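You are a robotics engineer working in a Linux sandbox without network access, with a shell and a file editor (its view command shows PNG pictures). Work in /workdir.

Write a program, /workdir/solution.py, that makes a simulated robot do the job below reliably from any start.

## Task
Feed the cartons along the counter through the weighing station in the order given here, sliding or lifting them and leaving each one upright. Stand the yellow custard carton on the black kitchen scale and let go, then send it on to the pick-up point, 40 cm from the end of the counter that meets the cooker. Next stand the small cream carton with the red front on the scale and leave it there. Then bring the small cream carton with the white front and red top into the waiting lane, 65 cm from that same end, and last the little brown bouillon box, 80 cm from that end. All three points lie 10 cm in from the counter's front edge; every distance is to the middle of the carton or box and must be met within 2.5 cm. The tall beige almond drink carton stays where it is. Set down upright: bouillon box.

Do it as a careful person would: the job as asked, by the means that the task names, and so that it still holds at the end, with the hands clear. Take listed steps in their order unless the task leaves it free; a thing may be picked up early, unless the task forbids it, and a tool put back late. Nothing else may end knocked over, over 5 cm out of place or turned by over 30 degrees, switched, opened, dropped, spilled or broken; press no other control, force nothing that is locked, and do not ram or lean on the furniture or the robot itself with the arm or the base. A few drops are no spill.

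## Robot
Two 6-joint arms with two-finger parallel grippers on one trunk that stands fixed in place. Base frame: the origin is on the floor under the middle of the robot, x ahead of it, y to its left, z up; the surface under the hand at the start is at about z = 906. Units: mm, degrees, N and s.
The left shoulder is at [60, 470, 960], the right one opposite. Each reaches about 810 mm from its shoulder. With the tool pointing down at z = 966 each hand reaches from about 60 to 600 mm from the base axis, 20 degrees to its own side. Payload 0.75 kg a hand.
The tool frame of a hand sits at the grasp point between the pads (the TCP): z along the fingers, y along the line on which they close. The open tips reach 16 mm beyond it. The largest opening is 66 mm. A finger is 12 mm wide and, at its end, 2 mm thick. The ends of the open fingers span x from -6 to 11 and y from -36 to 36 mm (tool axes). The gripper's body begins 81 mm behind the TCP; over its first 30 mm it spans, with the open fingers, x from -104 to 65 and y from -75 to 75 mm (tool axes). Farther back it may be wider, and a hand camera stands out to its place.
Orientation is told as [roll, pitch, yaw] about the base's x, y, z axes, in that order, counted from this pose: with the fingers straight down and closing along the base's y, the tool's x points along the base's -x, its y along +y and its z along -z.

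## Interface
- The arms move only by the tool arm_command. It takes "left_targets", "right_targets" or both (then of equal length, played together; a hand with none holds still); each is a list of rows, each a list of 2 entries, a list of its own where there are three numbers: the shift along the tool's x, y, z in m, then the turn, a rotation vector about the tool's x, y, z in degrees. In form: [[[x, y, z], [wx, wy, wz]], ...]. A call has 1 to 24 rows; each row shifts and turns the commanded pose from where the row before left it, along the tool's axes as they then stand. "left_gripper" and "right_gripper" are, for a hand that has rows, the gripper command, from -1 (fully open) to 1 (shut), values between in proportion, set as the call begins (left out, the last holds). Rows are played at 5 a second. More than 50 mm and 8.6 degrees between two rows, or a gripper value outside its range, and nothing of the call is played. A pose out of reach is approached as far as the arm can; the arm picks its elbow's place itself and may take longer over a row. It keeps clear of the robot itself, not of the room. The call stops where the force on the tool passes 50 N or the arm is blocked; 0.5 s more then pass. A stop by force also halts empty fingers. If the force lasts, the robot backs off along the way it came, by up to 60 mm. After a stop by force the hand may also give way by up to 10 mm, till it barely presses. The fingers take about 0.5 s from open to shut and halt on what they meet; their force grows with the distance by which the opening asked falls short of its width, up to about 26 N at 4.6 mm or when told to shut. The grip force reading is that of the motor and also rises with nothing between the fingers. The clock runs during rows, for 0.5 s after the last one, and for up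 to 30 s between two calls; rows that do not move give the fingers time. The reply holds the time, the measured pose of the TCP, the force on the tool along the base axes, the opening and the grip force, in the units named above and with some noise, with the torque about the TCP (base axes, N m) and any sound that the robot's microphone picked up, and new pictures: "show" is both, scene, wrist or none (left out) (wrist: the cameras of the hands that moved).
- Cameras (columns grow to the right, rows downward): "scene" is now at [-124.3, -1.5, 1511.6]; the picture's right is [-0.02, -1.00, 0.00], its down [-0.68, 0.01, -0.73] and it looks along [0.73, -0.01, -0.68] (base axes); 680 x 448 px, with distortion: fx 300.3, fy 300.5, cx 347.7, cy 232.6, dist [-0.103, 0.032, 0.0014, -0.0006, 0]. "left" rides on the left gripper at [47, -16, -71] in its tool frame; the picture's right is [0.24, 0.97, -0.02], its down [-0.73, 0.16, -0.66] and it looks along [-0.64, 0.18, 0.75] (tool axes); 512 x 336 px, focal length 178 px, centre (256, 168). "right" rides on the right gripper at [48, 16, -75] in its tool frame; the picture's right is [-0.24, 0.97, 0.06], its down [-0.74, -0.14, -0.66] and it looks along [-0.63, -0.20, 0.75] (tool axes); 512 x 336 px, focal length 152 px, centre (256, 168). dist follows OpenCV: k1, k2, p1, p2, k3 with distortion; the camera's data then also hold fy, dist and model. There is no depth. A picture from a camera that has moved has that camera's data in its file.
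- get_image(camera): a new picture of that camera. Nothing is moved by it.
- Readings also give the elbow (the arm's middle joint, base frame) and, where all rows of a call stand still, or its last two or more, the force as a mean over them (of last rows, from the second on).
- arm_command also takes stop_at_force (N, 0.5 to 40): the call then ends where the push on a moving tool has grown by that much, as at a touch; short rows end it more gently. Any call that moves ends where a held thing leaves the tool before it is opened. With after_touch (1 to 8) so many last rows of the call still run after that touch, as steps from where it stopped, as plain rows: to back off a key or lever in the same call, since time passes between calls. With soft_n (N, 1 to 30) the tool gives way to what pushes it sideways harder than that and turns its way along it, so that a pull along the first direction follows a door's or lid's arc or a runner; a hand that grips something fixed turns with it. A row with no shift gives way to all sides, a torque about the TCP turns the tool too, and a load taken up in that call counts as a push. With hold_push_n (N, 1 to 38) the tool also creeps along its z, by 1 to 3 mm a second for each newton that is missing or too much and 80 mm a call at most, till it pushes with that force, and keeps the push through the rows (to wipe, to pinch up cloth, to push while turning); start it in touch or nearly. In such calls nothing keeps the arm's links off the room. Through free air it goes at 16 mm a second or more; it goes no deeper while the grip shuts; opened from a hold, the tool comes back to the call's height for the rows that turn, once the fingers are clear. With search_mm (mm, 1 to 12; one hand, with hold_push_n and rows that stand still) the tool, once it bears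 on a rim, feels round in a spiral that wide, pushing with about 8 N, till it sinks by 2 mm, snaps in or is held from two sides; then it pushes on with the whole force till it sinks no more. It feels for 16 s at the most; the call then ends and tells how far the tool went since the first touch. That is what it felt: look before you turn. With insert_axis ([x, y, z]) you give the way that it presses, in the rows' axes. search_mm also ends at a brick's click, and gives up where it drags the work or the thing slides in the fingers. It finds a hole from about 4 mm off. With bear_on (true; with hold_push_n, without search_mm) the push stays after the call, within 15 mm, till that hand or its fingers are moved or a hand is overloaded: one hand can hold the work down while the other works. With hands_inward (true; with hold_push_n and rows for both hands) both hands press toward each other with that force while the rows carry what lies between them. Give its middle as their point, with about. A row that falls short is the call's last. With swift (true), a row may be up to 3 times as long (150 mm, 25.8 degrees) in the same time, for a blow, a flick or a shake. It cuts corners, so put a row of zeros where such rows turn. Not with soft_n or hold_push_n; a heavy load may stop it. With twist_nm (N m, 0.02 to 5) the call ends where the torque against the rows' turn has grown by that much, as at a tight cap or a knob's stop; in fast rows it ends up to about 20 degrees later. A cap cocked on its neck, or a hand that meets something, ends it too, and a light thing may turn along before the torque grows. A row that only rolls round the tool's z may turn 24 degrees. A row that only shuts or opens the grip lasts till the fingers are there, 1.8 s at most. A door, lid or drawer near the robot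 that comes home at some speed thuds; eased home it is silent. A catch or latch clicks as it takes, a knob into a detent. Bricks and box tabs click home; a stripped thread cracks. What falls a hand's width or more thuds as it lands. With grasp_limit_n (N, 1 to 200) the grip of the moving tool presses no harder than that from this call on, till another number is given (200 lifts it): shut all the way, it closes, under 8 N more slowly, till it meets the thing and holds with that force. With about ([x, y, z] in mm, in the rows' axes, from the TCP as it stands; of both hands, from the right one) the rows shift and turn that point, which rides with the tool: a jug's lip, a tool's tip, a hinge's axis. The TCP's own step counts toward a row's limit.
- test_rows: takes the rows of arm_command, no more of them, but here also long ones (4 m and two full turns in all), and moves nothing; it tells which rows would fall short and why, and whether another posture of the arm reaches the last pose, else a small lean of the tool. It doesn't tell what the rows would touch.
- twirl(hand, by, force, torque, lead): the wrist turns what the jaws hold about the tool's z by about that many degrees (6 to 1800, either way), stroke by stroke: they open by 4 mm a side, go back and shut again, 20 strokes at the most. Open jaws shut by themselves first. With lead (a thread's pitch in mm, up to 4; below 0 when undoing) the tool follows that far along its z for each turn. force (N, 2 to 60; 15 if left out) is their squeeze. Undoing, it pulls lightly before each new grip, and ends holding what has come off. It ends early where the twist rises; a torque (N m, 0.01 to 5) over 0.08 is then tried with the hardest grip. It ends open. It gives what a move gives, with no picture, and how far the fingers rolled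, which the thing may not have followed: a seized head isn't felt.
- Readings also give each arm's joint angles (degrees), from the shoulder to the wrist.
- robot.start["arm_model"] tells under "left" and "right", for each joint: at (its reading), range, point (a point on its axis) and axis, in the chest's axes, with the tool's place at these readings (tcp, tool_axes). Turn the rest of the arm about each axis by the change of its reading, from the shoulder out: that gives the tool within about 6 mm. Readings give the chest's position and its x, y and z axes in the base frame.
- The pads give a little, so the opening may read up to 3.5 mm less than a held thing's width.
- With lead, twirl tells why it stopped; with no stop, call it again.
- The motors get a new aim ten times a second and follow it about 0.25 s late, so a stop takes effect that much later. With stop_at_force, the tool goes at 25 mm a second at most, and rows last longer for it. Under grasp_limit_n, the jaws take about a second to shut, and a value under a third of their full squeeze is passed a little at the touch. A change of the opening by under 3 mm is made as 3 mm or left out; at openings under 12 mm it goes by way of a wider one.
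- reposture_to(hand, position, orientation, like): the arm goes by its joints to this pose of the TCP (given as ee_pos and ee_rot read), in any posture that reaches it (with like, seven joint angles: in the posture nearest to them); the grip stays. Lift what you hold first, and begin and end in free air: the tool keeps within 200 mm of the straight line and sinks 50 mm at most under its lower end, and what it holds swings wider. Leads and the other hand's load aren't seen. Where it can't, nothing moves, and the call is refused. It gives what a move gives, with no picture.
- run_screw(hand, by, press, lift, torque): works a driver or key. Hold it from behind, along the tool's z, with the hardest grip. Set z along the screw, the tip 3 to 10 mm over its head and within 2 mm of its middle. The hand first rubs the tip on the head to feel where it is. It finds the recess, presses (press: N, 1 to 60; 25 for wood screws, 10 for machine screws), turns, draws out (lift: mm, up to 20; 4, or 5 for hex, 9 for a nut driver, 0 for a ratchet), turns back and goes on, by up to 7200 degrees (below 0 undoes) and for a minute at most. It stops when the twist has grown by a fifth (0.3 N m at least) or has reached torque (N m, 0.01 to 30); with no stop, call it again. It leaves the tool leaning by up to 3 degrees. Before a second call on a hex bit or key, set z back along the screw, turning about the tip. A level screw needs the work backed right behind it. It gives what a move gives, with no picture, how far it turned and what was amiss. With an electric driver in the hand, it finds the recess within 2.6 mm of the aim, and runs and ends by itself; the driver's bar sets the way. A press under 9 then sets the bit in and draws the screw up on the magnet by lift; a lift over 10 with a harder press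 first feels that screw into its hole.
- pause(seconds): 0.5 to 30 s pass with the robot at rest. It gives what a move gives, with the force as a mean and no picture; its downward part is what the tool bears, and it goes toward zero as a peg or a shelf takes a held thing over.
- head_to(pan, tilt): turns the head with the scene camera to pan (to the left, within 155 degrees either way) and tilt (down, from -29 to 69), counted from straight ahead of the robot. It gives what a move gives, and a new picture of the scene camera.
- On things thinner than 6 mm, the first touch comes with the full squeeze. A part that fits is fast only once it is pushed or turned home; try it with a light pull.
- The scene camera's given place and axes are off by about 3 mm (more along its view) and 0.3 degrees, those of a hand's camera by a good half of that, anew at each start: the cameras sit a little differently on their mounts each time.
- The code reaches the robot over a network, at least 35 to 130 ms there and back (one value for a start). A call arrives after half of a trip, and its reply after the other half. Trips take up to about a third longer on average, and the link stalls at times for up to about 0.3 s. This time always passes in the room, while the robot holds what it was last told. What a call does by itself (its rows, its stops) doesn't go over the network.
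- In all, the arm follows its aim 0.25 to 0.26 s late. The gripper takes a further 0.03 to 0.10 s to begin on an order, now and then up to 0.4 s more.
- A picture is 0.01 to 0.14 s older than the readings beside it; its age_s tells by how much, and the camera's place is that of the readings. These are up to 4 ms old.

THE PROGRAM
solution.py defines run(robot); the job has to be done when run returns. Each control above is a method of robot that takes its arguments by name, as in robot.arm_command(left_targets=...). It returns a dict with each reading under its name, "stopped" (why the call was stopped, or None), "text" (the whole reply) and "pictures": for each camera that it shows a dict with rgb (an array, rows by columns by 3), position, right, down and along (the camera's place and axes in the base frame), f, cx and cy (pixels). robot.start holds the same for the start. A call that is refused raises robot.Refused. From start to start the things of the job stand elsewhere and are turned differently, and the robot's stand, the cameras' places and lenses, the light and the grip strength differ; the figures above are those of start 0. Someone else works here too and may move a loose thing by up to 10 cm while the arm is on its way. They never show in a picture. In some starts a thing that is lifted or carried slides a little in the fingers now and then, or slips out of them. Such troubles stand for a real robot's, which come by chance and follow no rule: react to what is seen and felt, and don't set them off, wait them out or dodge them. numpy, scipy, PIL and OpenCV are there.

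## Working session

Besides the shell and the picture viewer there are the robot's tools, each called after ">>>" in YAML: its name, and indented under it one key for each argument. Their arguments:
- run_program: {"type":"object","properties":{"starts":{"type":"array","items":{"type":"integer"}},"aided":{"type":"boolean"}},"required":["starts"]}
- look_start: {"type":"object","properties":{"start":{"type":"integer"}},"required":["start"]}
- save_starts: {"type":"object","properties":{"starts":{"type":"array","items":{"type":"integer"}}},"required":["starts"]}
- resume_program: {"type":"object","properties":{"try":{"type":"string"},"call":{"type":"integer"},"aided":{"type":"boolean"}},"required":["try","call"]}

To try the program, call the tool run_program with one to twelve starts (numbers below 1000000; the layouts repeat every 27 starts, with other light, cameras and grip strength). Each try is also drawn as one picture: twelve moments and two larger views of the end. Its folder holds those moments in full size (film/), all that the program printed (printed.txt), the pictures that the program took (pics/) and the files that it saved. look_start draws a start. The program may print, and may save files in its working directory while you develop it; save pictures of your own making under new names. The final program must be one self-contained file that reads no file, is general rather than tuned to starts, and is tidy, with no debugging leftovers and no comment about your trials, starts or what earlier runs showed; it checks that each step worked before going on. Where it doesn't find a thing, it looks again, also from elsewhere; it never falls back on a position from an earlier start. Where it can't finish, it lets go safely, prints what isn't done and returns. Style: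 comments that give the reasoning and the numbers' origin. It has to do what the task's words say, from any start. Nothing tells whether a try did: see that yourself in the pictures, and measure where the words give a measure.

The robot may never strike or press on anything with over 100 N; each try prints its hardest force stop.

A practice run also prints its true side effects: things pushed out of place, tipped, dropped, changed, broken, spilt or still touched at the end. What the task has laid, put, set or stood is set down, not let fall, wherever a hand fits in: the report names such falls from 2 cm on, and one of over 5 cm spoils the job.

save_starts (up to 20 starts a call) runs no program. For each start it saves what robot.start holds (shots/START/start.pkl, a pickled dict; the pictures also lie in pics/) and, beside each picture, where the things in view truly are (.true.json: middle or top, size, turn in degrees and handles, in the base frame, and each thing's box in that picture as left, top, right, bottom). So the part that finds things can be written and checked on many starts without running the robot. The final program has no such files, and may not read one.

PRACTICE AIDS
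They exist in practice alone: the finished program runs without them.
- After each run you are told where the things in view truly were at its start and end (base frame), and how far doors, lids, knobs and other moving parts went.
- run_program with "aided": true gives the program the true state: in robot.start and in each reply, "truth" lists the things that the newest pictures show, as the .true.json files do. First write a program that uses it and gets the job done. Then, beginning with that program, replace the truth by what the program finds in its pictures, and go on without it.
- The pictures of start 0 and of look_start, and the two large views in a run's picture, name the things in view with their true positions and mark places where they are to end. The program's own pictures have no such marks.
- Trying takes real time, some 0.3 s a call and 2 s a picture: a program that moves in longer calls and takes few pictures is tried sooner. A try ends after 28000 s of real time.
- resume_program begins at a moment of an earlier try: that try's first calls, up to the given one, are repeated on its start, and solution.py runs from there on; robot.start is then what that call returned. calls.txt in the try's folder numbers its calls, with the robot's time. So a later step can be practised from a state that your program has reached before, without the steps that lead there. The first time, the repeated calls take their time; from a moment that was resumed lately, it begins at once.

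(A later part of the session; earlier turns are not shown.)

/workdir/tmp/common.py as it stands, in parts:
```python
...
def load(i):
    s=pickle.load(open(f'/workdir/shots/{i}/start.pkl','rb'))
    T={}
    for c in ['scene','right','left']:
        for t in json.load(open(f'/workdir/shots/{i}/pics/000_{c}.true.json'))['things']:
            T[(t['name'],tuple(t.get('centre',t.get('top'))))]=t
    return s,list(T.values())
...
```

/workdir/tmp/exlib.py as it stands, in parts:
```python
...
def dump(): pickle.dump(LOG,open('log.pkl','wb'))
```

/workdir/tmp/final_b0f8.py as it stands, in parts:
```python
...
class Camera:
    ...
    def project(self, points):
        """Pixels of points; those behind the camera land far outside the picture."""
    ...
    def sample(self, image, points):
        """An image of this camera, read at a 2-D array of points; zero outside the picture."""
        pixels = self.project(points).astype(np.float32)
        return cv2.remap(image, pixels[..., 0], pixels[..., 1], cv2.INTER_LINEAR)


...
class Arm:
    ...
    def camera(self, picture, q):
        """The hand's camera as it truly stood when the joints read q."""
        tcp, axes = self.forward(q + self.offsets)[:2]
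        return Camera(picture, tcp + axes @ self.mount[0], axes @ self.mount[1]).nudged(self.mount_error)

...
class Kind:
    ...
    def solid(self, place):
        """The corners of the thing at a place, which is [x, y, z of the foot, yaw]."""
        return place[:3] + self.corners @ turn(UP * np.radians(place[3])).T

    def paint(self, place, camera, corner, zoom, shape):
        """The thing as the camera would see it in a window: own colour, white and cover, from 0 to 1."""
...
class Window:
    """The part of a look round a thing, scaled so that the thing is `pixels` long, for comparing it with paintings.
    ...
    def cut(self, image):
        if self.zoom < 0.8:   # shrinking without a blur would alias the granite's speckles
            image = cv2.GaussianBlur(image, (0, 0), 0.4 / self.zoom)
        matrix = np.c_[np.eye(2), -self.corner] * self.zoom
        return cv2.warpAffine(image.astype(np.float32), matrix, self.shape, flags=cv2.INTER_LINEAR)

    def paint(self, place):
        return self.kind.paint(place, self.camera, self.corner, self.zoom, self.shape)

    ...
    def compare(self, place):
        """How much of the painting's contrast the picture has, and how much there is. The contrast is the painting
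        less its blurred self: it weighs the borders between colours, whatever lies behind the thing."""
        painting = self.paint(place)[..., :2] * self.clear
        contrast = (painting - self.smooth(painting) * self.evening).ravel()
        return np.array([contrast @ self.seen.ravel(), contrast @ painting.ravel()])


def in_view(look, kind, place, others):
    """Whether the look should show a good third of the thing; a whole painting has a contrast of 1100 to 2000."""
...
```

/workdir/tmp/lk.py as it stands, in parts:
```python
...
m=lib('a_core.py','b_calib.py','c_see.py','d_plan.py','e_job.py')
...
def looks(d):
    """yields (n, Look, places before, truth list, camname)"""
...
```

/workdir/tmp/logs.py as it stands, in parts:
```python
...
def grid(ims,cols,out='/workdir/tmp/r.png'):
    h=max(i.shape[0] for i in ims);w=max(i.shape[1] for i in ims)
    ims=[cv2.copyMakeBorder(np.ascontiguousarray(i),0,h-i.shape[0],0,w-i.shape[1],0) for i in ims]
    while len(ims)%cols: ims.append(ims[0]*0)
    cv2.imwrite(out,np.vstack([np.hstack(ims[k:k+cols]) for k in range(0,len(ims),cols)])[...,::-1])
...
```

```bash
cd /workdir && grep -v settle runs/043_start407/trace.txt | cut -c1-190 | head -24; echo; grep -v settle runs/043_start413/trace.txt | grep -v "recheck$" | cut -c1-190 | head -14; echo; grep -v "recheck$" runs/043_start411/trace.txt | sed -n '/PLAN white/,/DELIVERED white/p' | cut -c1-130; cat tmp/ct.py | head -30; ls tmp/*.py | tr '\n' ' '
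```

```text
  5 search 1 sca[462 362   0 278] cus[628 346   0  88] red[753 330   0 111] whi[873 293   0 238] bou[936 187   0  95] ble[862 489   0  -4] alm[671 564   0  88] 9s
 16 calib right 5 level 914.5 [ 0.3 -0.2  0.  -0.4 -2.2  1.4] [ 0.3 -0.4  1.   0.1 -0.  -0. ] [ 0.9  0.3  1.3  0.1  0.2 -0.1]
 16 search 5 sca[460 358   0 277] cus[622 344   0  89] red[747 328   0 112] whi[866 291   0  56] bou[928 186   0  95] ble[854 487   0   0] alm[667 562   0  89] 91s
 17 PLAN custa right tilt 70 az [16. 26.] via [553 169] goal [485 175   0] lift 14.0 19s
 20   recheck whi LOST
 20   recheck
 20 search 2 sca[460 358   0 277] cus[622 344   0  89] red[747 328   0 112] bou[928 186   0  95] ble[854 487   0   0] alm[667 562   0  89] 2s
 23   recheck
 23 search 1 sca[460 358   0 277] cus[622 344   0  89] red[747 328   0 112] bou[928 186   0  95] ble[854 487   0   0] alm[667 562   0  89] whi[864 291   0  61] 1s
 23 PLAN custa right tilt 70 az [16. 26.] via [553 169] goal [485 175   0] lift 14.0 19s
 27   recheck whi LOST
 27   recheck
 27 search 2 sca[460 358   0 277] cus[622 344   0  89] red[747 328   0 112] bou[928 186   0  95] ble[854 487   0   0] alm[667 562   0  89] 2s
 30   recheck
 30 search 1 sca[460 358   0 277] cus[622 344   0  89] red[747 328   0 112] bou[928 186   0  95] ble[854 487   0   0] alm[667 562   0  89] whi[864 291   0  61] 1s
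 30 PLAN custa right tilt 70 az [16. 26.] via [553 169] goal [485 175   0] lift 14.0 19s
 34   recheck whi LOST
 34   recheck
 34 search 2 sca[460 358   0 277] cus[622 344   0  89] red[747 328   0 112] bou[928 186   0  95] ble[854 487   0   0] alm[667 562   0  89] 2s
 37   recheck
 37 search 1 sca[460 358   0 277] cus[622 344   0  89] red[747 328   0 112] bou[928 186   0  95] ble[854 487   0   0] alm[667 562   0  89] whi[864 291   0  61] 1s
 37 PLAN custa right tilt 70 az [16. 26.] via [553 169] goal [485 175   0] lift 14.0 20s
 41   recheck whi LOST
 41   recheck

  4 search 1 sca[416 319   0 219] cus[552 277   0  67] alm[622 498   0  89] 8s
 18 calib right 5 level 912.7 [ 0.2 -0.1 -0.  -0.  -0.4 -0.1] [-0.2  0.9  2.  -0.1 -0.  -0. ] [-0.4 -0.4 -0.4  0.   0.  -0. ]
 18 search 5 sca[414 319   0 217] cus[550 277   0  67] red[696 254   0 112] whi[818 252   0 134] ble[817 429   0  74] alm[621 504   0  84] 69s
 19 search 1 sca[414 319   0 217] cus[550 277   0  67] red[696 254   0 112] whi[818 252   0 134] ble[817 429   0  74] alm[621 504   0  84] 1s
 21 search 1 sca[414 319   0 217] cus[550 277   0  67] red[696 254   0 112] whi[818 252   0 134] ble[817 429   0  74] alm[621 504   0  84] 1s
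 24 search 2 sca[414 319   0 217] cus[550 277   0  67] red[696 254   0 112] whi[818 252   0 134] ble[817 429   0  74] alm[621 504   0  84] bou[880 132   0  48] 4s
 24 PLAN custa right tilt 42 az [-18. -14.] via [418 337] goal [418 337  18] lift 14.0 0s
 33  pick True gap 26.2 58 0.88 [ 0.6 -0.3 -0.7  1.5]
 42 DELIVERED custa the scale 1.9
 42 PLAN custa right tilt 42 az [-7. -3.] via [366 287] goal [400 100   0] lift 14.0 1s
 53  pick True gap 26.0 58 0.89 [-1.7  0.9 -0.8 -0.1]
 62 DELIVERED custa 400 4.2
 62 PLAN red-f right tilt 42 az [-36. -14.] via [418 337] goal [418 337  18] lift 14.0 1s
 71  pick True gap 26.2 40 0.69 [-3.2  2.1  2.6 -3.3]

 90 PLAN white right tilt 42 az [ 1. 41.] via [650 100] goal [650 100   0] lift 14.0 0s
 91    settle [ 0.1 -1.9  0.8]
 93   recheck red[  -3    0 -175]
 97    settle [-4.2  0.7  3.6] -> [-0.2 -0.4  0.1] 1
 99  pick True gap 25.6 43 0.75 [-0.7  0.5  0.2 -2.3]
101    settle [ 2.3  1.1 -3. ]
102 EXC in send Stop('stopped in row 7 (right hand): the held thing left the tool; the commanded pose is now the measured one')
102 EXC in follow Stop('stopped in row 7 (right hand): the held thing left the tool; the commanded pose is now the measured one')
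106   recheck whi[ 10 -23  -2]
106 PLAN white right tilt 42 az [10. 41.] via [650 100] goal [650 100   0] lift 14.0 0s
107    settle [-0.1  0.5 -1.3]
113    settle [-4.7 -1.1  3.5] -> [-0.1  0.5  1.4] 1
115  pick True gap 25.9 40 0.71 [-0.9  0.4 -0.2 -1.2]
117    settle [ 2.3  1.1 -3.1]
119    settle [ 2.  -0.4  0.1]
120    settle [-1.2 -0.4  2.1]
123 DELIVERED white 650 1.2
from logs import *
import multiprocessing as mp,sys
m=lib('a_core.py','b_calib.py','c_see.py','d_plan.py','e_job.py')
D,TR=pickle.load(open('/workdir/tmp/cs.pkl','rb'))
def true(d):
    w=[t for t in TR[d['lay']] if t['name']=='counter worktop'][0]
    return m.Counter(np.array(w['top'])-543*m.heading(w['yaw'])-308*m.heading(w['yaw']+90),w['yaw'])
def one(k):
    d=D[k];T=true(d);F=m.find_counter(m.Camera(d['pic']),d['hid'],T.corner[2])
    return np.r_[T.measure(F.point(600,100))-[600,100],F.yaw-T.yaw] if F else np.full(3,np.nan)
if __name__=='__main__':
    cv2.setNumThreads(0);E=np.array(mp.Pool(2).map(one,range(len(D))))
    bad=~(np.abs(E[:,:2]).max(1)<16)
    print('none',[d['tag'] for d,e in zip(D,E) if np.isnan(e[0])]);print('wrong',[(d['tag'],e.round().tolist()) for d,e,b in zip(D,E,bad) if b and not np.isnan(e[0])])
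    print((~bad).sum(),E[~bad].mean(0),E[~bad].std(0))
tmp/_lib.py tmp/body_rel.py tmp/body_rel2.py tmp/cal1.py tmp/col.py tmp/common.py tmp/cs.py tmp/ct.py tmp/cu.py tmp/cv.py tmp/cw.py tmp/cx.py tmp/cy.py tmp/cz.py tmp/cz2.py tmp/e1.py tmp/e2.py tmp/e3.py tmp/e4.py tmp/e5.py tmp/e6.py tmp/e7.py tmp/e8.py tmp/e9.py tmp/ed.py tmp/ev.py tmp/ev1.py tmp/ev10.py tmp/ev2.py tmp/ev3.py tmp/ev4.py tmp/ev5.py tmp/ev6.py tmp/ev7.py tmp/ev8.py tmp/ev9.py tmp/exlib.py tmp/faces.py tmp/final_b0f8.py tmp/final_b7ee.py tmp/fit0.py tmp/forces.py tmp/fr0.py tmp/fr1.py tmp/j1.py tmp/lk.py tmp/logs.py tmp/mkexp.py tmp/mkx.py tmp/mont.py tmp/mv.py tmp/mv2.py tmp/nf.py tmp/nf2.py tmp/nf3.py tmp/nf4.py tmp/nf5.py tmp/nf6.py tmp/p1.py tmp/p2.py tmp/p3.py tmp/pl.py tmp/pl2.py tmp/pl3.py tmp/prep.py tmp/q1.py tmp/q10.py tmp/q11.py tmp/q12.py tmp/q13.py tmp/q2.py tmp/q3.py tmp/q4.py tmp/q5.py tmp/q6.py tmp/q7.py tmp/q8.py tmp/q9.py tmp/rect.py tmp/reg0.py tmp/s2.py tmp/sc.py tmp/sends.py tmp/sh.py tmp/sp.py tmp/tab.py tmp/tab2.py tmp/tips.py tmp/tr.py tmp/us.py tmp/wb.py tmp/x1.py tmp/x2.py 
```

```bash
cd /workdir/tmp && cat logs.py | head -40; echo ---; cat lk.py | head -40; nproc; ls ../runs/042_start413/pics | grep png | sed -n '24,50p' | tr '\n' ' '; ls ../runs/042_start411/film ../runs/042_start411/pics | grep png | tr '\n' ' '
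```

```text
import pickle,glob,os,cv2,json,numpy as np
def loadlog(d,rgb=True):
    L=pickle.load(open(d+'/log.pkl','rb'))
    files={c:sorted(glob.glob(f'{d}/pics/*_{c}.png')) for c in('scene','left','right')}
    n={c:0 for c in files}
    for name,kw,r in L:
        if name=='note': continue
        for c,p in r['pictures'].items():
            f=files[c][n[c]];n[c]+=1;p['file']=f
            assert np.allclose(json.load(open(f[:-3]+'json'))['position'],p['position'],atol=.2),f
            if rgb: p['rgb']=cv2.imread(f)[...,::-1].copy()
    return L
def grid(ims,cols,out='/workdir/tmp/r.png'):
    h=max(i.shape[0] for i in ims);w=max(i.shape[1] for i in ims)
    ims=[cv2.copyMakeBorder(np.ascontiguousarray(i),0,h-i.shape[0],0,w-i.shape[1],0) for i in ims]
    while len(ims)%cols: ims.append(ims[0]*0)
    cv2.imwrite(out,np.vstack([np.hstack(ims[k:k+cols]) for k in range(0,len(ims),cols)])[...,::-1])
def lib(*parts):
    import types
    m=types.ModuleType('m');src=''.join(open('/workdir/src/'+p).read() for p in parts)
    open('/workdir/tmp/_lib.py','w').write(src)
    exec(compile(src,'/workdir/tmp/_lib.py','exec'),m.__dict__);return m
class Fake:
    def __init__(s,L): s.start=L[0][2]
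np.set_printoptions(precision=1,suppress=True,linewidth=200)
def views(m,f,pick=lambda v:True):
    D=pickle.load(open(f,'rb'))
    for v in D['views']:
        if not pick(v): continue
        p=dict(v['p']);p['rgb']=cv2.imread(p['file'])[...,::-1].copy()
        c=m.Camera(p,v['pos'],v['axes']);h,w=p['rgb'].shape[:2]
        v['level']=D['level'];v['run']=os.path.basename(f)[:-4]
        yield c,np.unpackbits(v['mask'])[:h*w].reshape(h,w),v
---
import sys;sys.path.insert(0,'/workdir/tmp')
from logs import *
m=lib('a_core.py','b_calib.py','c_see.py','d_plan.py','e_job.py')
KINDS={k.name:k for k in (m.CUSTARD,m.RED_CREAM,m.WHITE_CREAM,m.BOUILLON,m.SCALE,m.ALMOND,m.BLENDER)}
def looks(d):
    """yields (n, Look, places before, truth list, camname)"""
    L=loadlog(d);pics=[];n=-1;out=[]
    for name,kw,r in L:
        if name!='note':
            n+=1
            for c,p in r['pictures'].items(): pics.append((n,c,p,r.get('truth')))
        elif kw=='look':
            k,c,p,t=[x for x in pics if np.allclose(x[2]['position'],r['given'])][-1]
            cam=m.Camera(p,r['pos'],r['axes']);h,w=p['rgb'].shape[:2]
            out.append(dict(n=k,cam=c,look=m.Look(cam,np.unpackbits(r['mask'])[:h*w].reshape(h,w),r['granite']),places={KINDS[a]:b for a,b in r['places'].items()},truth=t,counter=m.Counter(*r['counter'])))
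    return out
def tplaces(truth,near=None):
    out=[]
    for t in truth or []:
        if 'centre' in t and t['name'] in('custard carton','light cream carton','bouillon box','kitchen scale') or t['name'].startswith('almond'):
            out.append((t['name'],np.r_[t['centre'][:2],t['foot_top_z'][0]+1,t['yaw']]))
    return out
def draw(im,cam,kind,place,col,z=1):
    s=kind.solid(place).copy()
    if kind.capped: s[1::2,2]=place[2]+121.5
    P=cam.project(s)
    for a in range(8):
        for b in (1,2,4):
            if not a&b and P[[a,a|b]].min()>-3000: cv2.line(im,tuple((P[a]*z*16).astype(int)),tuple((P[a|b]*z*16).astype(int)),col,1,cv2.LINE_AA,4)
    if kind.capped:
        r=cam.project(place[:3]+13*m.heading(np.arange(0,360,20.))+m.CAP_TOP*m.UP)
        if r.min()>-3000: cv2.polylines(im,[(r*z*16).astype(np.int32)],True,col,1,cv2.LINE_AA,4)
def overlay(v,z=1.5,places=None):
    cam=v['look'].camera;im=cv2.resize(cam.picture['rgb'],None,fx=z,fy=z,interpolation=cv2.INTER_CUBIC)
    for k,p in (places or v['places']).items():
        if k is not m.BLENDER: draw(im,cam,k,p,(0,255,255),z)
    for name,p in tplaces(v['truth']):
        k={'cus':m.CUSTARD,'lig':m.RED_CREAM,'bou':m.BOUILLON,'kit':m.SCALE,'alm':m.ALMOND}[name[:3]]
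        draw(im,cam,k,p,(0,255,0),z)
    cv2.putText(im,str(v['n']),(5,20),0,.7,(255,0,255),2)
2
059_scene.png 061_right.png 067_scene.png 076_right.png 080_right.png 081_scene.png 083_right.png 084_scene.png 086_scene.png 088_scene.png 089_right.png 091_right.png 092_scene.png 094_scene.png 096_scene.png 097_right.png 099_right.png 100_scene.png 102_scene.png 104_scene.png 105_right.png 107_right.png 108_scene.png 110_scene.png 112_scene.png 113_right.png 115_right.png 00_0s.png 01_25s.png 02_76s.png 03_94s.png 04_108s.png 05_125s.png 06_147s.png 07_175s.png 08_200s.png 09_222s.png 10_254s.png 11_285s.png 000_left.png 000_right.png 000_scene.png 004_scene.png 005_scene.png 009_right.png 012_right.png 014_right.png 017_right.png 019_right.png 020_scene.png 022_right.png 023_scene.png 025_right.png 032_scene.png 042_right.png 043_scene.png 045_right.png 046_scene.png 048_right.png 055_scene.png 066_right.png 068_right.png 069_scene.png 071_right.png 077_scene.png 084_right.png 086_right.png 087_scene.png 089_right.png 095_scene.png 105_right.png 106_scene.png 108_right.png 109_scene.png 111_right.png 117_scene.png 135_right.png 138_right.png 139_scene.png 141_right.png 145_scene.png 152_right.png 156_scene.png 
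```

```bash
cd /workdir/tmp && cat > r1.py <<'EOF'
from lk import *
V=looks('/workdir/runs/043_start407')
vs=[v for v in V if v['n'] in (19,20)]
K=m.WHITE_CREAM; ims=[]
for v in vs:
    P=v['places'];p=P[K];oth=[k.solid(q) for k,q in P.items() if k not in(K,m.SCALE,m.BLENDER)]
    w=m.Window(v['look'],K,p,oth,100,22)
    print(v['cam'],m.in_view(v['look'],K,p,oth),w.usable and w.compare(p))
    if w.usable:
        pt=w.paint(p)
        ims+=[cv2.resize(x,None,fx=2,fy=2) for x in (w.cut(v['look'].camera.picture['rgb']).astype(np.uint8),(np.dstack([w.seen,1-w.clear])*255).astype(np.uint8),(pt*[255,255,60]).astype(np.uint8))]
grid(ims,6)
from PIL import Image
a=Image.open('r.png');d='/workdir/runs/042_start413/pics/'
W=Image.new('RGB',(1540,a.size[1]+336));W.paste(a,(0,0))
W.paste(Image.open(d+'091_right.png'),(0,a.size[1]));W.paste(Image.open(d+'092_scene.png').crop((168,0,680,336)),(512,a.size[1]));W.paste(Image.open(d+'094_scene.png').crop((168,0,680,336)),(1024,a.size[1]));W.save('r.png')
EOF
python3 r1.py
```

```text
right True [249.6 980.4]
scene False [128.6 218.9]
```

View /workdir/tmp/r.png

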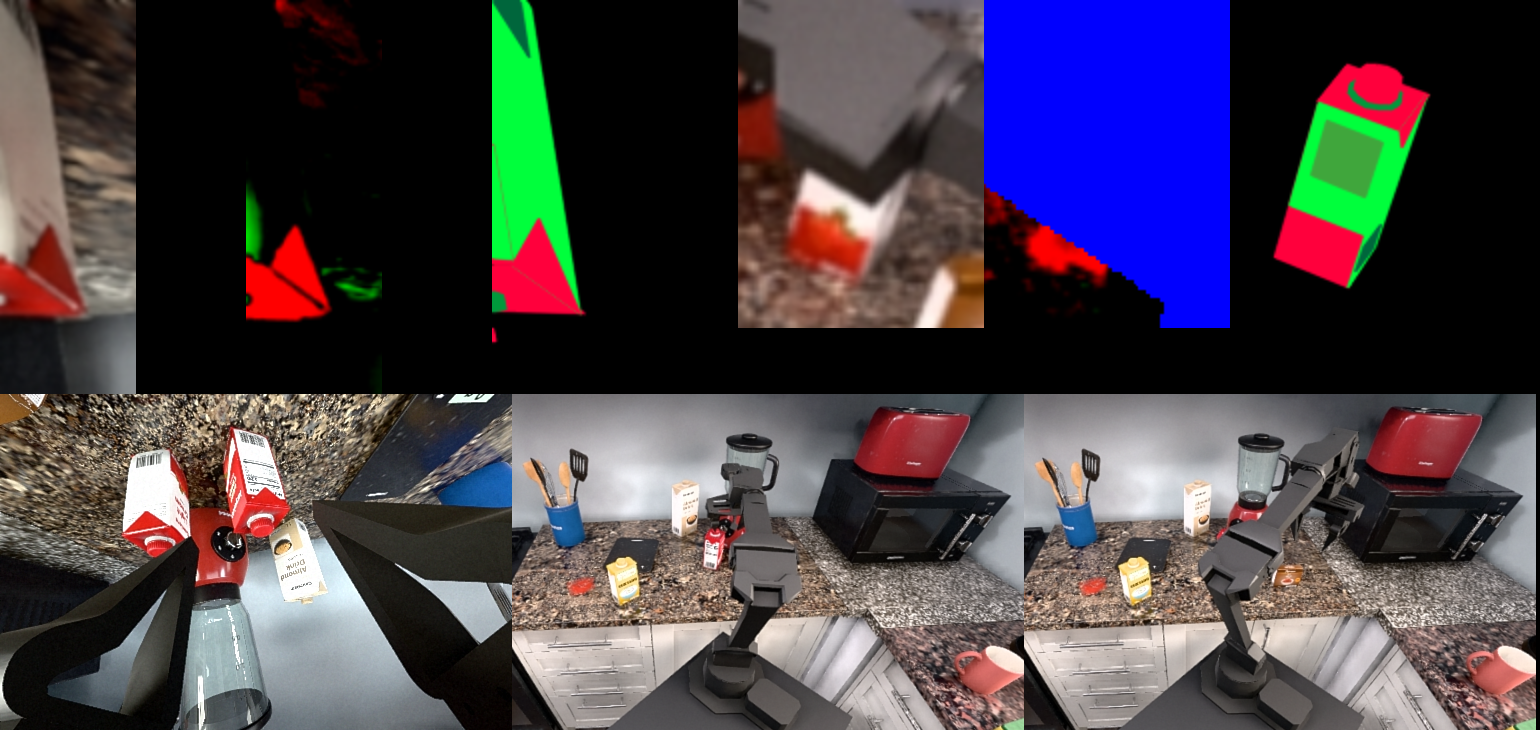

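```bash
cd /workdir && sed -n '99,120p' runs/042_start411/calls.txt | tr '\n' ';' | sed 's/ s arm_command//g'; cat > solution.py <<'EOF'
def run(robot):
    s=robot.start
    print({k:s[k] for k in s if k.startswith('right') or k in('time','stopped')})
    for c in ('right','scene'):
        r=robot.get_image(camera=c)
        print(c,[(t['name'][:8],t['centre'],t.get('tilt'),t.get('foot_top_z')) for t in r['truth'] if 'carton' in t['name'] or 'bouillon' in t['name']])
EOF
```

```text
99 222.3;100 222.5 s get_image;101 224.8;102 226.8;103 228.8;104 231.0;105 232.7;106 233.7;107 234.7;108 235.9;109 237.3;110 238.6;111 240.2;112 241.2;113 242.8;114 244.9;115 247.5;116 247.6 s get_image;117 251.0;118 253.8;119 253.9 s get_image;120 254.1 s get_image;
```

>>> resume_program:
  try: "042_start411"
  call: 105
  aided: true

```text
start 411: the program ran to its end; ended at 233 s after 2 calls; force stops 0; side effects: cream carton/cap is still touched; picture: runs/044_start411/film.png
truly, at the start (base frame, mm): custard carton middle [489.0, -244.0, 975.0], turned -75.0 degrees; kitchen scale pan top [603.0, -64.0, 926.0], turned -81.0 degrees; counter worktop top [565.0, -121.0, 908.0], turned -95.0 degrees; light cream carton middle [467.0, -383.0, 975.0], turned -14.0 degrees; light cream carton middle [432.0, -463.0, 975.0], turned 130.0 degrees; bouillon box middle [325.0, -490.0, 944.0], turned -95.0 degrees; saucepan lid middle [475.0, 601.0, 1043.0], turned -5.0 degrees; lid middle [432.0, -463.0, 1039.0], turned 130.0 degrees; lid middle [467.0, -383.0, 1039.0], turned -14.0 degrees; saucepan middle [558.0, 593.0, 977.0], turned -5.0 degrees; lid middle [489.0, -244.0, 1039.0], turned -75.0 degrees; cooker oven dial middle [304.0, 537.0, 831.0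], turned to 0.0 degrees (shut 0.0, open 260.0); blender speed dial middle [520.0, -501.0, 993.0], turned to 0.0 degrees (shut 0.0, open 120.0); cooker front right knob middle [315.0, 652.0, 831.0], turned to 0.0 degrees (shut 0.0, open 160.0); wooden spatula middle [746.0, 355.0, 1066.0], turned 131.0 degrees; blender jug middle [582.0, -575.0, 1161.0], turned -125.0 degrees
truly, at the end (base frame, mm): custard carton middle [370.0, 35.0, 975.0], turned -47.0 degrees; kitchen scale pan top [603.0, -64.0, 926.0], turned -81.0 degrees; counter worktop top [565.0, -121.0, 908.0], turned -95.0 degrees; light cream carton middle [595.0, -76.0, 993.0], turned 35.0 degrees; light cream carton middle [350.0, -211.0, 975.0], turned 171.0 degrees; bouillon box middle [325.0, -490.0, 944.0], turned -95.0 degrees; lid middle [349.0, -210.0, 1040.0], turned 171.0 degrees; kitchen scale tare button middle [508.0, -134.0, 927.0], slid to -0.0 (shut 0.0, open 2.0); lid middle [370.0, 35.0, 1039.0], turned -44.0 degrees; lid middle [595.0, -76.0, 1057.0], turned 36.0 degrees; kitchen scale middle [585.0, -67.0, 917.0], turned -81.0 degrees; saucepan lid middle [475.0, 601.0, 1043.0], turned -5.0 degrees; saucepan middle [558.0, 593.0, 977.0], turned -5.0 degrees; cooker front right knob middle [315.0, 652.0, 831.0], turned to 0.0 degrees (shut 0.0, open 160.0); cooker oven dial middle [304.0, 537.0, 831.0], turned to 0.0 degrees (shut 0.0, open 260.0); cooker back right knob middle [326.0, 768.0, 831.0], turned to 0.0 degrees (shut 0.0, open 160.0)
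truly, parts that move: cooker oven dial turns from 0 (shut) to 260 (open) degrees: 0 at the start, 0 to 0 on the way, 0 at the end; blender speed dial turns from 0 (shut) to 120 (open) degrees: 0 at the start, 0 to 0 on the way, 0 at the end; cooker front right knob turns from 0 (shut) to 160 (open) degrees: 0 at the start, 0 to 0 on the way, 0 at the end; cooker back right knob turns from 0 (shut) to 160 (open) degrees: 0 at the start, 0 to 0 on the way, 0 at the end; kitchen scale tare button slides from 0 (shut) to 2 (open) mm: -0 at the start, -0 to -0 on the way, -0 at the end; top counter drawer slides from 0 (shut) to 475 (open) mm: 0 at the start, 0 to 0 on the way, 0 at the end
{'stopped': None, 'time': 232.7, 'right_ee_pos': [350.4, -216.3, 1056.3], 'right_ee_rot': [2.5, -43.2, 39.0], 'right_wrist_force': [7.9, 4.7, 19.2], 'right_torque': [-0.36, 0.34, 0.06], 'right_finger_gap': 25.3, 'right_grasp_force': 28.1, 'right_joint angles': [40.4, -19.7, 0.0, 121.4, 2.5, 35.1, -1.0], 'right_elbow': [26.0, -498.9, 1262.8], "right joints allow a turn about the tool's z of": [170.0, -170.0]}
right [('custard ', [370.0, 35.0, 975.0], 0, [908.0, 1041.0]), ('light cr', [595.0, -76.0, 993.0], 0, [926.0, 1059.0]), ('light cr', [350.0, -211.0, 975.0], 2, [908.0, 1043.0]), ('bouillon', [325.0, -490.0, 944.0], 0, [908.0, 980.0])]
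scene [('custard ', [370.0, 35.0, 975.0], 0, [908.0, 1041.0]), ('light cr', [595.0, -76.0, 993.0], 0, [926.0, 1059.0]), ('light cr', [350.0, -211.0, 975.0], 2, [908.0, 1043.0]), ('bouillon', [325.0, -490.0, 944.0], 0, [908.0, 980.0])]
```

>>> resume_program:
  try: "042_start411"
  call: 100
  aided: true

```text
start 411: the program ran to its end; ended at 223 s after 2 calls; force stops 0; side effects: cream carton is still touched; cream carton/cap is still touched; picture: runs/045_start411/film.png
truly, at the start (base frame, mm): custard carton middle [489.0, -244.0, 975.0], turned -75.0 degrees; kitchen scale pan top [603.0, -64.0, 926.0], turned -81.0 degrees; counter worktop top [565.0, -121.0, 908.0], turned -95.0 degrees; light cream carton middle [467.0, -383.0, 975.0], turned -14.0 degrees; light cream carton middle [432.0, -463.0, 975.0], turned 130.0 degrees; bouillon box middle [325.0, -490.0, 944.0], turned -95.0 degrees; saucepan lid middle [475.0, 601.0, 1043.0], turned -5.0 degrees; lid middle [432.0, -463.0, 1039.0], turned 130.0 degrees; lid middle [467.0, -383.0, 1039.0], turned -14.0 degrees; saucepan middle [558.0, 593.0, 977.0], turned -5.0 degrees; lid middle [489.0, -244.0, 1039.0], turned -75.0 degrees; cooker oven dial middle [304.0, 537.0, 831.0], turned to 0.0 degrees (shut 0.0, open 260.0); blender speed dial middle [520.0, -501.0, 993.0], turned to 0.0 degrees (shut 0.0, open 120.0); cooker front right knob middle [315.0, 652.0, 831.0], turned to 0.0 degrees (shut 0.0, open 160.0); wooden spatula middle [746.0, 355.0, 1066.0], turned 131.0 degrees; blender jug middle [582.0, -575.0, 1161.0], turned -125.0 degrees
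truly, at the end (base frame, mm): custard carton middle [370.0, 35.0, 975.0], turned -47.0 degrees; kitchen scale pan top [603.0, -64.0, 926.0], turned -81.0 degrees; counter worktop top [565.0, -121.0, 908.0], turned -95.0 degrees; light cream carton middle [595.0, -76.0, 993.0], turned 35.0 degrees; light cream carton middle [432.0, -462.0, 975.0], turned 130.0 degrees; bouillon box middle [325.0, -490.0, 944.0], turned -95.0 degrees; lid middle [432.0, -462.0, 1039.0], turned 130.0 degrees; blender speed dial middle [520.0, -501.0, 993.0], turned to 0.0 degrees (shut 0.0, open 120.0); blender middle [597.0, -554.0, 983.0], turned -125.0 degrees; blender jug middle [582.0, -575.0, 1161.0], turned -125.0 degrees; blender lid middle [597.0, -554.0, 1270.0], turned -125.0 degrees; saucepan lid middle [475.0, 601.0, 1043.0], turned -5.0 degrees; almond drink carton middle [738.0, -299.0, 1010.0], turned -108.0 degrees; lid middle [738.0, -299.0, 1109.0], turned -108.0 degrees; kitchen scale tare button middle [508.0, -134.0, 927.0], slid to -0.0 (shut 0.0, open 2.0); saucepan middle [558.0, 593.0, 977.0], turned -5.0 degrees
truly, parts that move: cooker oven dial turns from 0 (shut) to 260 (open) degrees: 0 at the start, 0 to 0 on the way, 0 at the end; blender speed dial turns from 0 (shut) to 120 (open) degrees: 0 at the start, 0 to 0 on the way, 0 at the end; cooker front right knob turns from 0 (shut) to 160 (open) degrees: 0 at the start, 0 to 0 on the way, 0 at the end; cooker back right knob turns from 0 (shut) to 160 (open) degrees: 0 at the start, 0 to 0 on the way, 0 at the end; kitchen scale tare button slides from 0 (shut) to 2 (open) mm: -0 at the start, -0 to -0 on the way, -0 at the end; top counter drawer slides from 0 (shut) to 475 (open) mm: 0 at the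 start, 0 to 0 on the way, 0 at the end
{'stopped': None, 'time': 222.5, 'right_ee_pos': [432.6, -464.3, 1043.7], 'right_ee_rot': [2.9, -40.7, -1.6], 'right_wrist_force': [0.4, -0.6, 3.5], 'right_torque': [0.06, 0.22, 0.02], 'right_finger_gap': 25.9, 'right_grasp_force': 29.5, 'right_joint angles': [-0.2, -20.7, 0.0, 123.6, 3.4, 36.4, -1.6], 'right_elbow': [10.0, -469.9, 1261.8]}
right [('custard ', [370.0, 35.0, 975.0], 0, [908.0, 1041.0]), ('light cr', [595.0, -76.0, 993.0], 0, [926.0, 1059.0]), ('light cr', [432.0, -462.0, 975.0], 0, [908.0, 1041.0]), ('bouillon', [325.0, -490.0, 944.0], 0, [908.0, 980.0]), ('almond d', [738.0, -299.0, 1010.0], 0, [908.0, 1111.0])]
scene [('custard ', [370.0, 35.0, 975.0], 0, [908.0, 1041.0]), ('light cr', [595.0, -76.0, 993.0], 0, [926.0, 1059.0]), ('light cr', [432.0, -462.0, 975.0], 0, [908.0, 1041.0]), ('bouillon', [325.0, -490.0, 944.0], 0, [908.0, 980.0]), ('almond d', [738.0, -299.0, 1010.0], 0, [908.0, 1111.0])]
```

```bash
cd /workdir/tmp && cat > r2.py <<'EOF'
import pickle,glob,numpy as np
rows=[]
for d in sorted(glob.glob('/workdir/runs/0[234]*')):
    try: L=pickle.load(open(d+'/log.pkl','rb'))
    except Exception: continue
    S=[];r=None
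    for e in L:
        if e[0]=='arm_command': r=e[2]
        if e[0]=='note' and e[1]=='send':
            s=e[2]['side'];S.append(dict(load=e[2]['load'],z=r[s+'_ee_pos'][2],xy=np.array(r[s+'_ee_pos'][:2]),F=np.array(r[s+'_wrist_force']),o=e[2]['o'],gap=e[2]['gap'],r=np.hypot(r[s+'_ee_pos'][0]-60,abs(r[s+'_ee_pos'][1]-(470 if s=='left' else -470)))))
    for i,s in enumerate(S):
        if -1 in s['o'].values() and S[i-1]['load'] and 19<S[i-1]['gap']<30:
            j=i-1
            while S[j-1]['load'] and S[j-1]['z']-S[j]['z']<8 and i-j<5: j-=1
            rows.append((d[-12:],S[i-1]['load'],round(s['r']),[(round(x['z']-S[i-1]['z'],1),round(x['F'][2])) for x in S[j:i]]))
print(len(rows),'set-downs; last Fz percentiles',np.percentile([r[3][-1][1] for r in rows],[0,5,50,95,100]))
multi=[r for r in rows if len(r[3])>1]
print(len(multi),'with corrections; Fz while still >2.5 mm up:',sorted(f for r in multi for z,f in r[3] if z>2.5))
for r in rows:
    if max(f for z,f in r[3])>12: print(r)
EOF
python3 r2.py | cut -c1-400 | head -30
```

```text
232 set-downs; last Fz percentiles [-9. -4.  5. 10. 13.]
25 with corrections; Fz while still >2.5 mm up: [-8, -6, 0, 0, 1, 1, 2, 2, 2, 3, 4, 5, 14]
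('/021_start51', 3.2, 455, [(0.0, 13)])
('s/022_start0', 0.8, 361, [(4.6, 14), (0.0, 13)])
```

```bash
cd /workdir/tmp && cat > r3.py <<'EOF'
from lk import *
import multiprocessing as mp
def one(d):
    try: V=looks(d)
    except Exception as e: return []
    out=[]
    for i,v in enumerate(V):
        P=v['places']
        if v['n']<19 or i+2>=len(V): continue
        for K,p in P.items():
            if K not in m.NEEDED: continue
            later=[w['places'][K] for w in V[i+2:] if K in w['places']][:1]
            if not later or np.linalg.norm((later[0]-p)[:2])>8: continue
            oth=[k.solid(q) for k,q in P.items() if k not in(K,m.SCALE,m.BLENDER)]
            if m.in_view(v['look'],K,p,oth):
                f,w=m.Window(v['look'],K,p,oth,100,22).compare(p);c=v['look'].camera
                px=c.project(p[:3]+K.height/2*m.UP)
                out.append((d[-12:],v['n'],v['cam'],K.name[:3],round(f/w,2),int(w),int(min(px.min(),(np.array(c.size)-px).min()))))
    return out
if __name__=='__main__':
    cv2.setNumThreads(0)
    R=sum(mp.Pool(2).map(one,[d for d in sorted(glob.glob('/workdir/runs/0[234]*')) if os.path.exists(d+'/log.pkl')]),[])
    pickle.dump(R,open('r3.pkl','wb'))
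    for hand in (0,1):
      for k in 'cus red whi bou sca'.split():
        for name,f in(('inside',lambda e:e>=0),('outside',lambda e:e<0)):
            s=[r[4] for r in R if r[3]==k and (r[2]!='scene')==hand and f(r[6])]
            if s: print('hand' if hand else 'scene',k,name,len(s),np.percentile(s,[0,2,10,50]).round(2).tolist())
    print([r for r in R if r[4]<0.33 and r[6]>=0])
EOF
timeout 560 python3 r3.py | sed 's/np.float32//g' | cut -c1-2500
```

```text
scene cus inside 321 [0.27, 0.56, 0.64, 0.72]
scene red inside 306 [0.32, 0.46, 0.5, 0.59]
scene whi inside 241 [0.44, 0.56, 0.61, 0.67]
scene bou inside 300 [0.44, 0.48, 0.53, 0.58]
scene sca inside 387 [0.42, 0.55, 0.59, 0.67]
hand cus inside 257 [0.08, 0.27, 0.46, 0.71]
hand cus outside 13 [-0.07, -0.06, 0.06, 0.53]
hand red inside 206 [0.05, 0.3, 0.41, 0.59]
hand red outside 17 [0.16, 0.17, 0.19, 0.34]
hand whi inside 215 [0.29, 0.39, 0.49, 0.62]
hand whi outside 32 [0.14, 0.14, 0.15, 0.39]
hand bou inside 122 [0.34, 0.37, 0.43, 0.55]
hand bou outside 22 [0.07, 0.14, 0.25, 0.49]
hand sca inside 109 [0.42, 0.47, 0.52, 0.61]
hand sca outside 5 [0.52, 0.53, 0.55, 0.62]
[('/020_start33', 88, 'right', 'whi', (0.29), 1683, 91), ('/020_start45', 49, 'left', 'red', (0.05), 2548, 42), ('/020_start45', 63, 'left', 'cus', (0.32), 2378, 59), ('/024_start56', 116, 'right', 'cus', (0.27), 2545, 34), ('/024_start56', 159, 'right', 'cus', (0.25), 779, 117), ('/024_start67', 48, 'left', 'cus', (0.28), 1131, 99), ('/025_start58', 37, 'left', 'red', (0.31), 1396, 39), ('/025_start58', 51, 'left', 'red', (0.28), 2499, 11), ('/025_start67', 107, 'right', 'cus', (0.23), 1415, 90), ('/025_start83', 37, 'right', 'cus', (0.08), 1591, 27), ('/025_start83', 52, 'left', 'cus', (0.17), 2534, 66), ('/025_start83', 89, 'left', 'cus', (0.08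), 2698, 64), ('/025_start83', 116, 'left', 'red', (0.3), 2205, 68), ('/025_start83', 117, 'scene', 'red', (0.32), 744, 205), ('035_start328', 84, 'left', 'red', (0.23), 4234, 47), ('035_start328', 188, 'right', 'whi', (0.32), 1365, 121), ('/038_start56', 146, 'scene', 'cus', (0.27), 1576, 218), ('043_start407', 106, 'right', 'red', (0.16), 1928, 32)]
```

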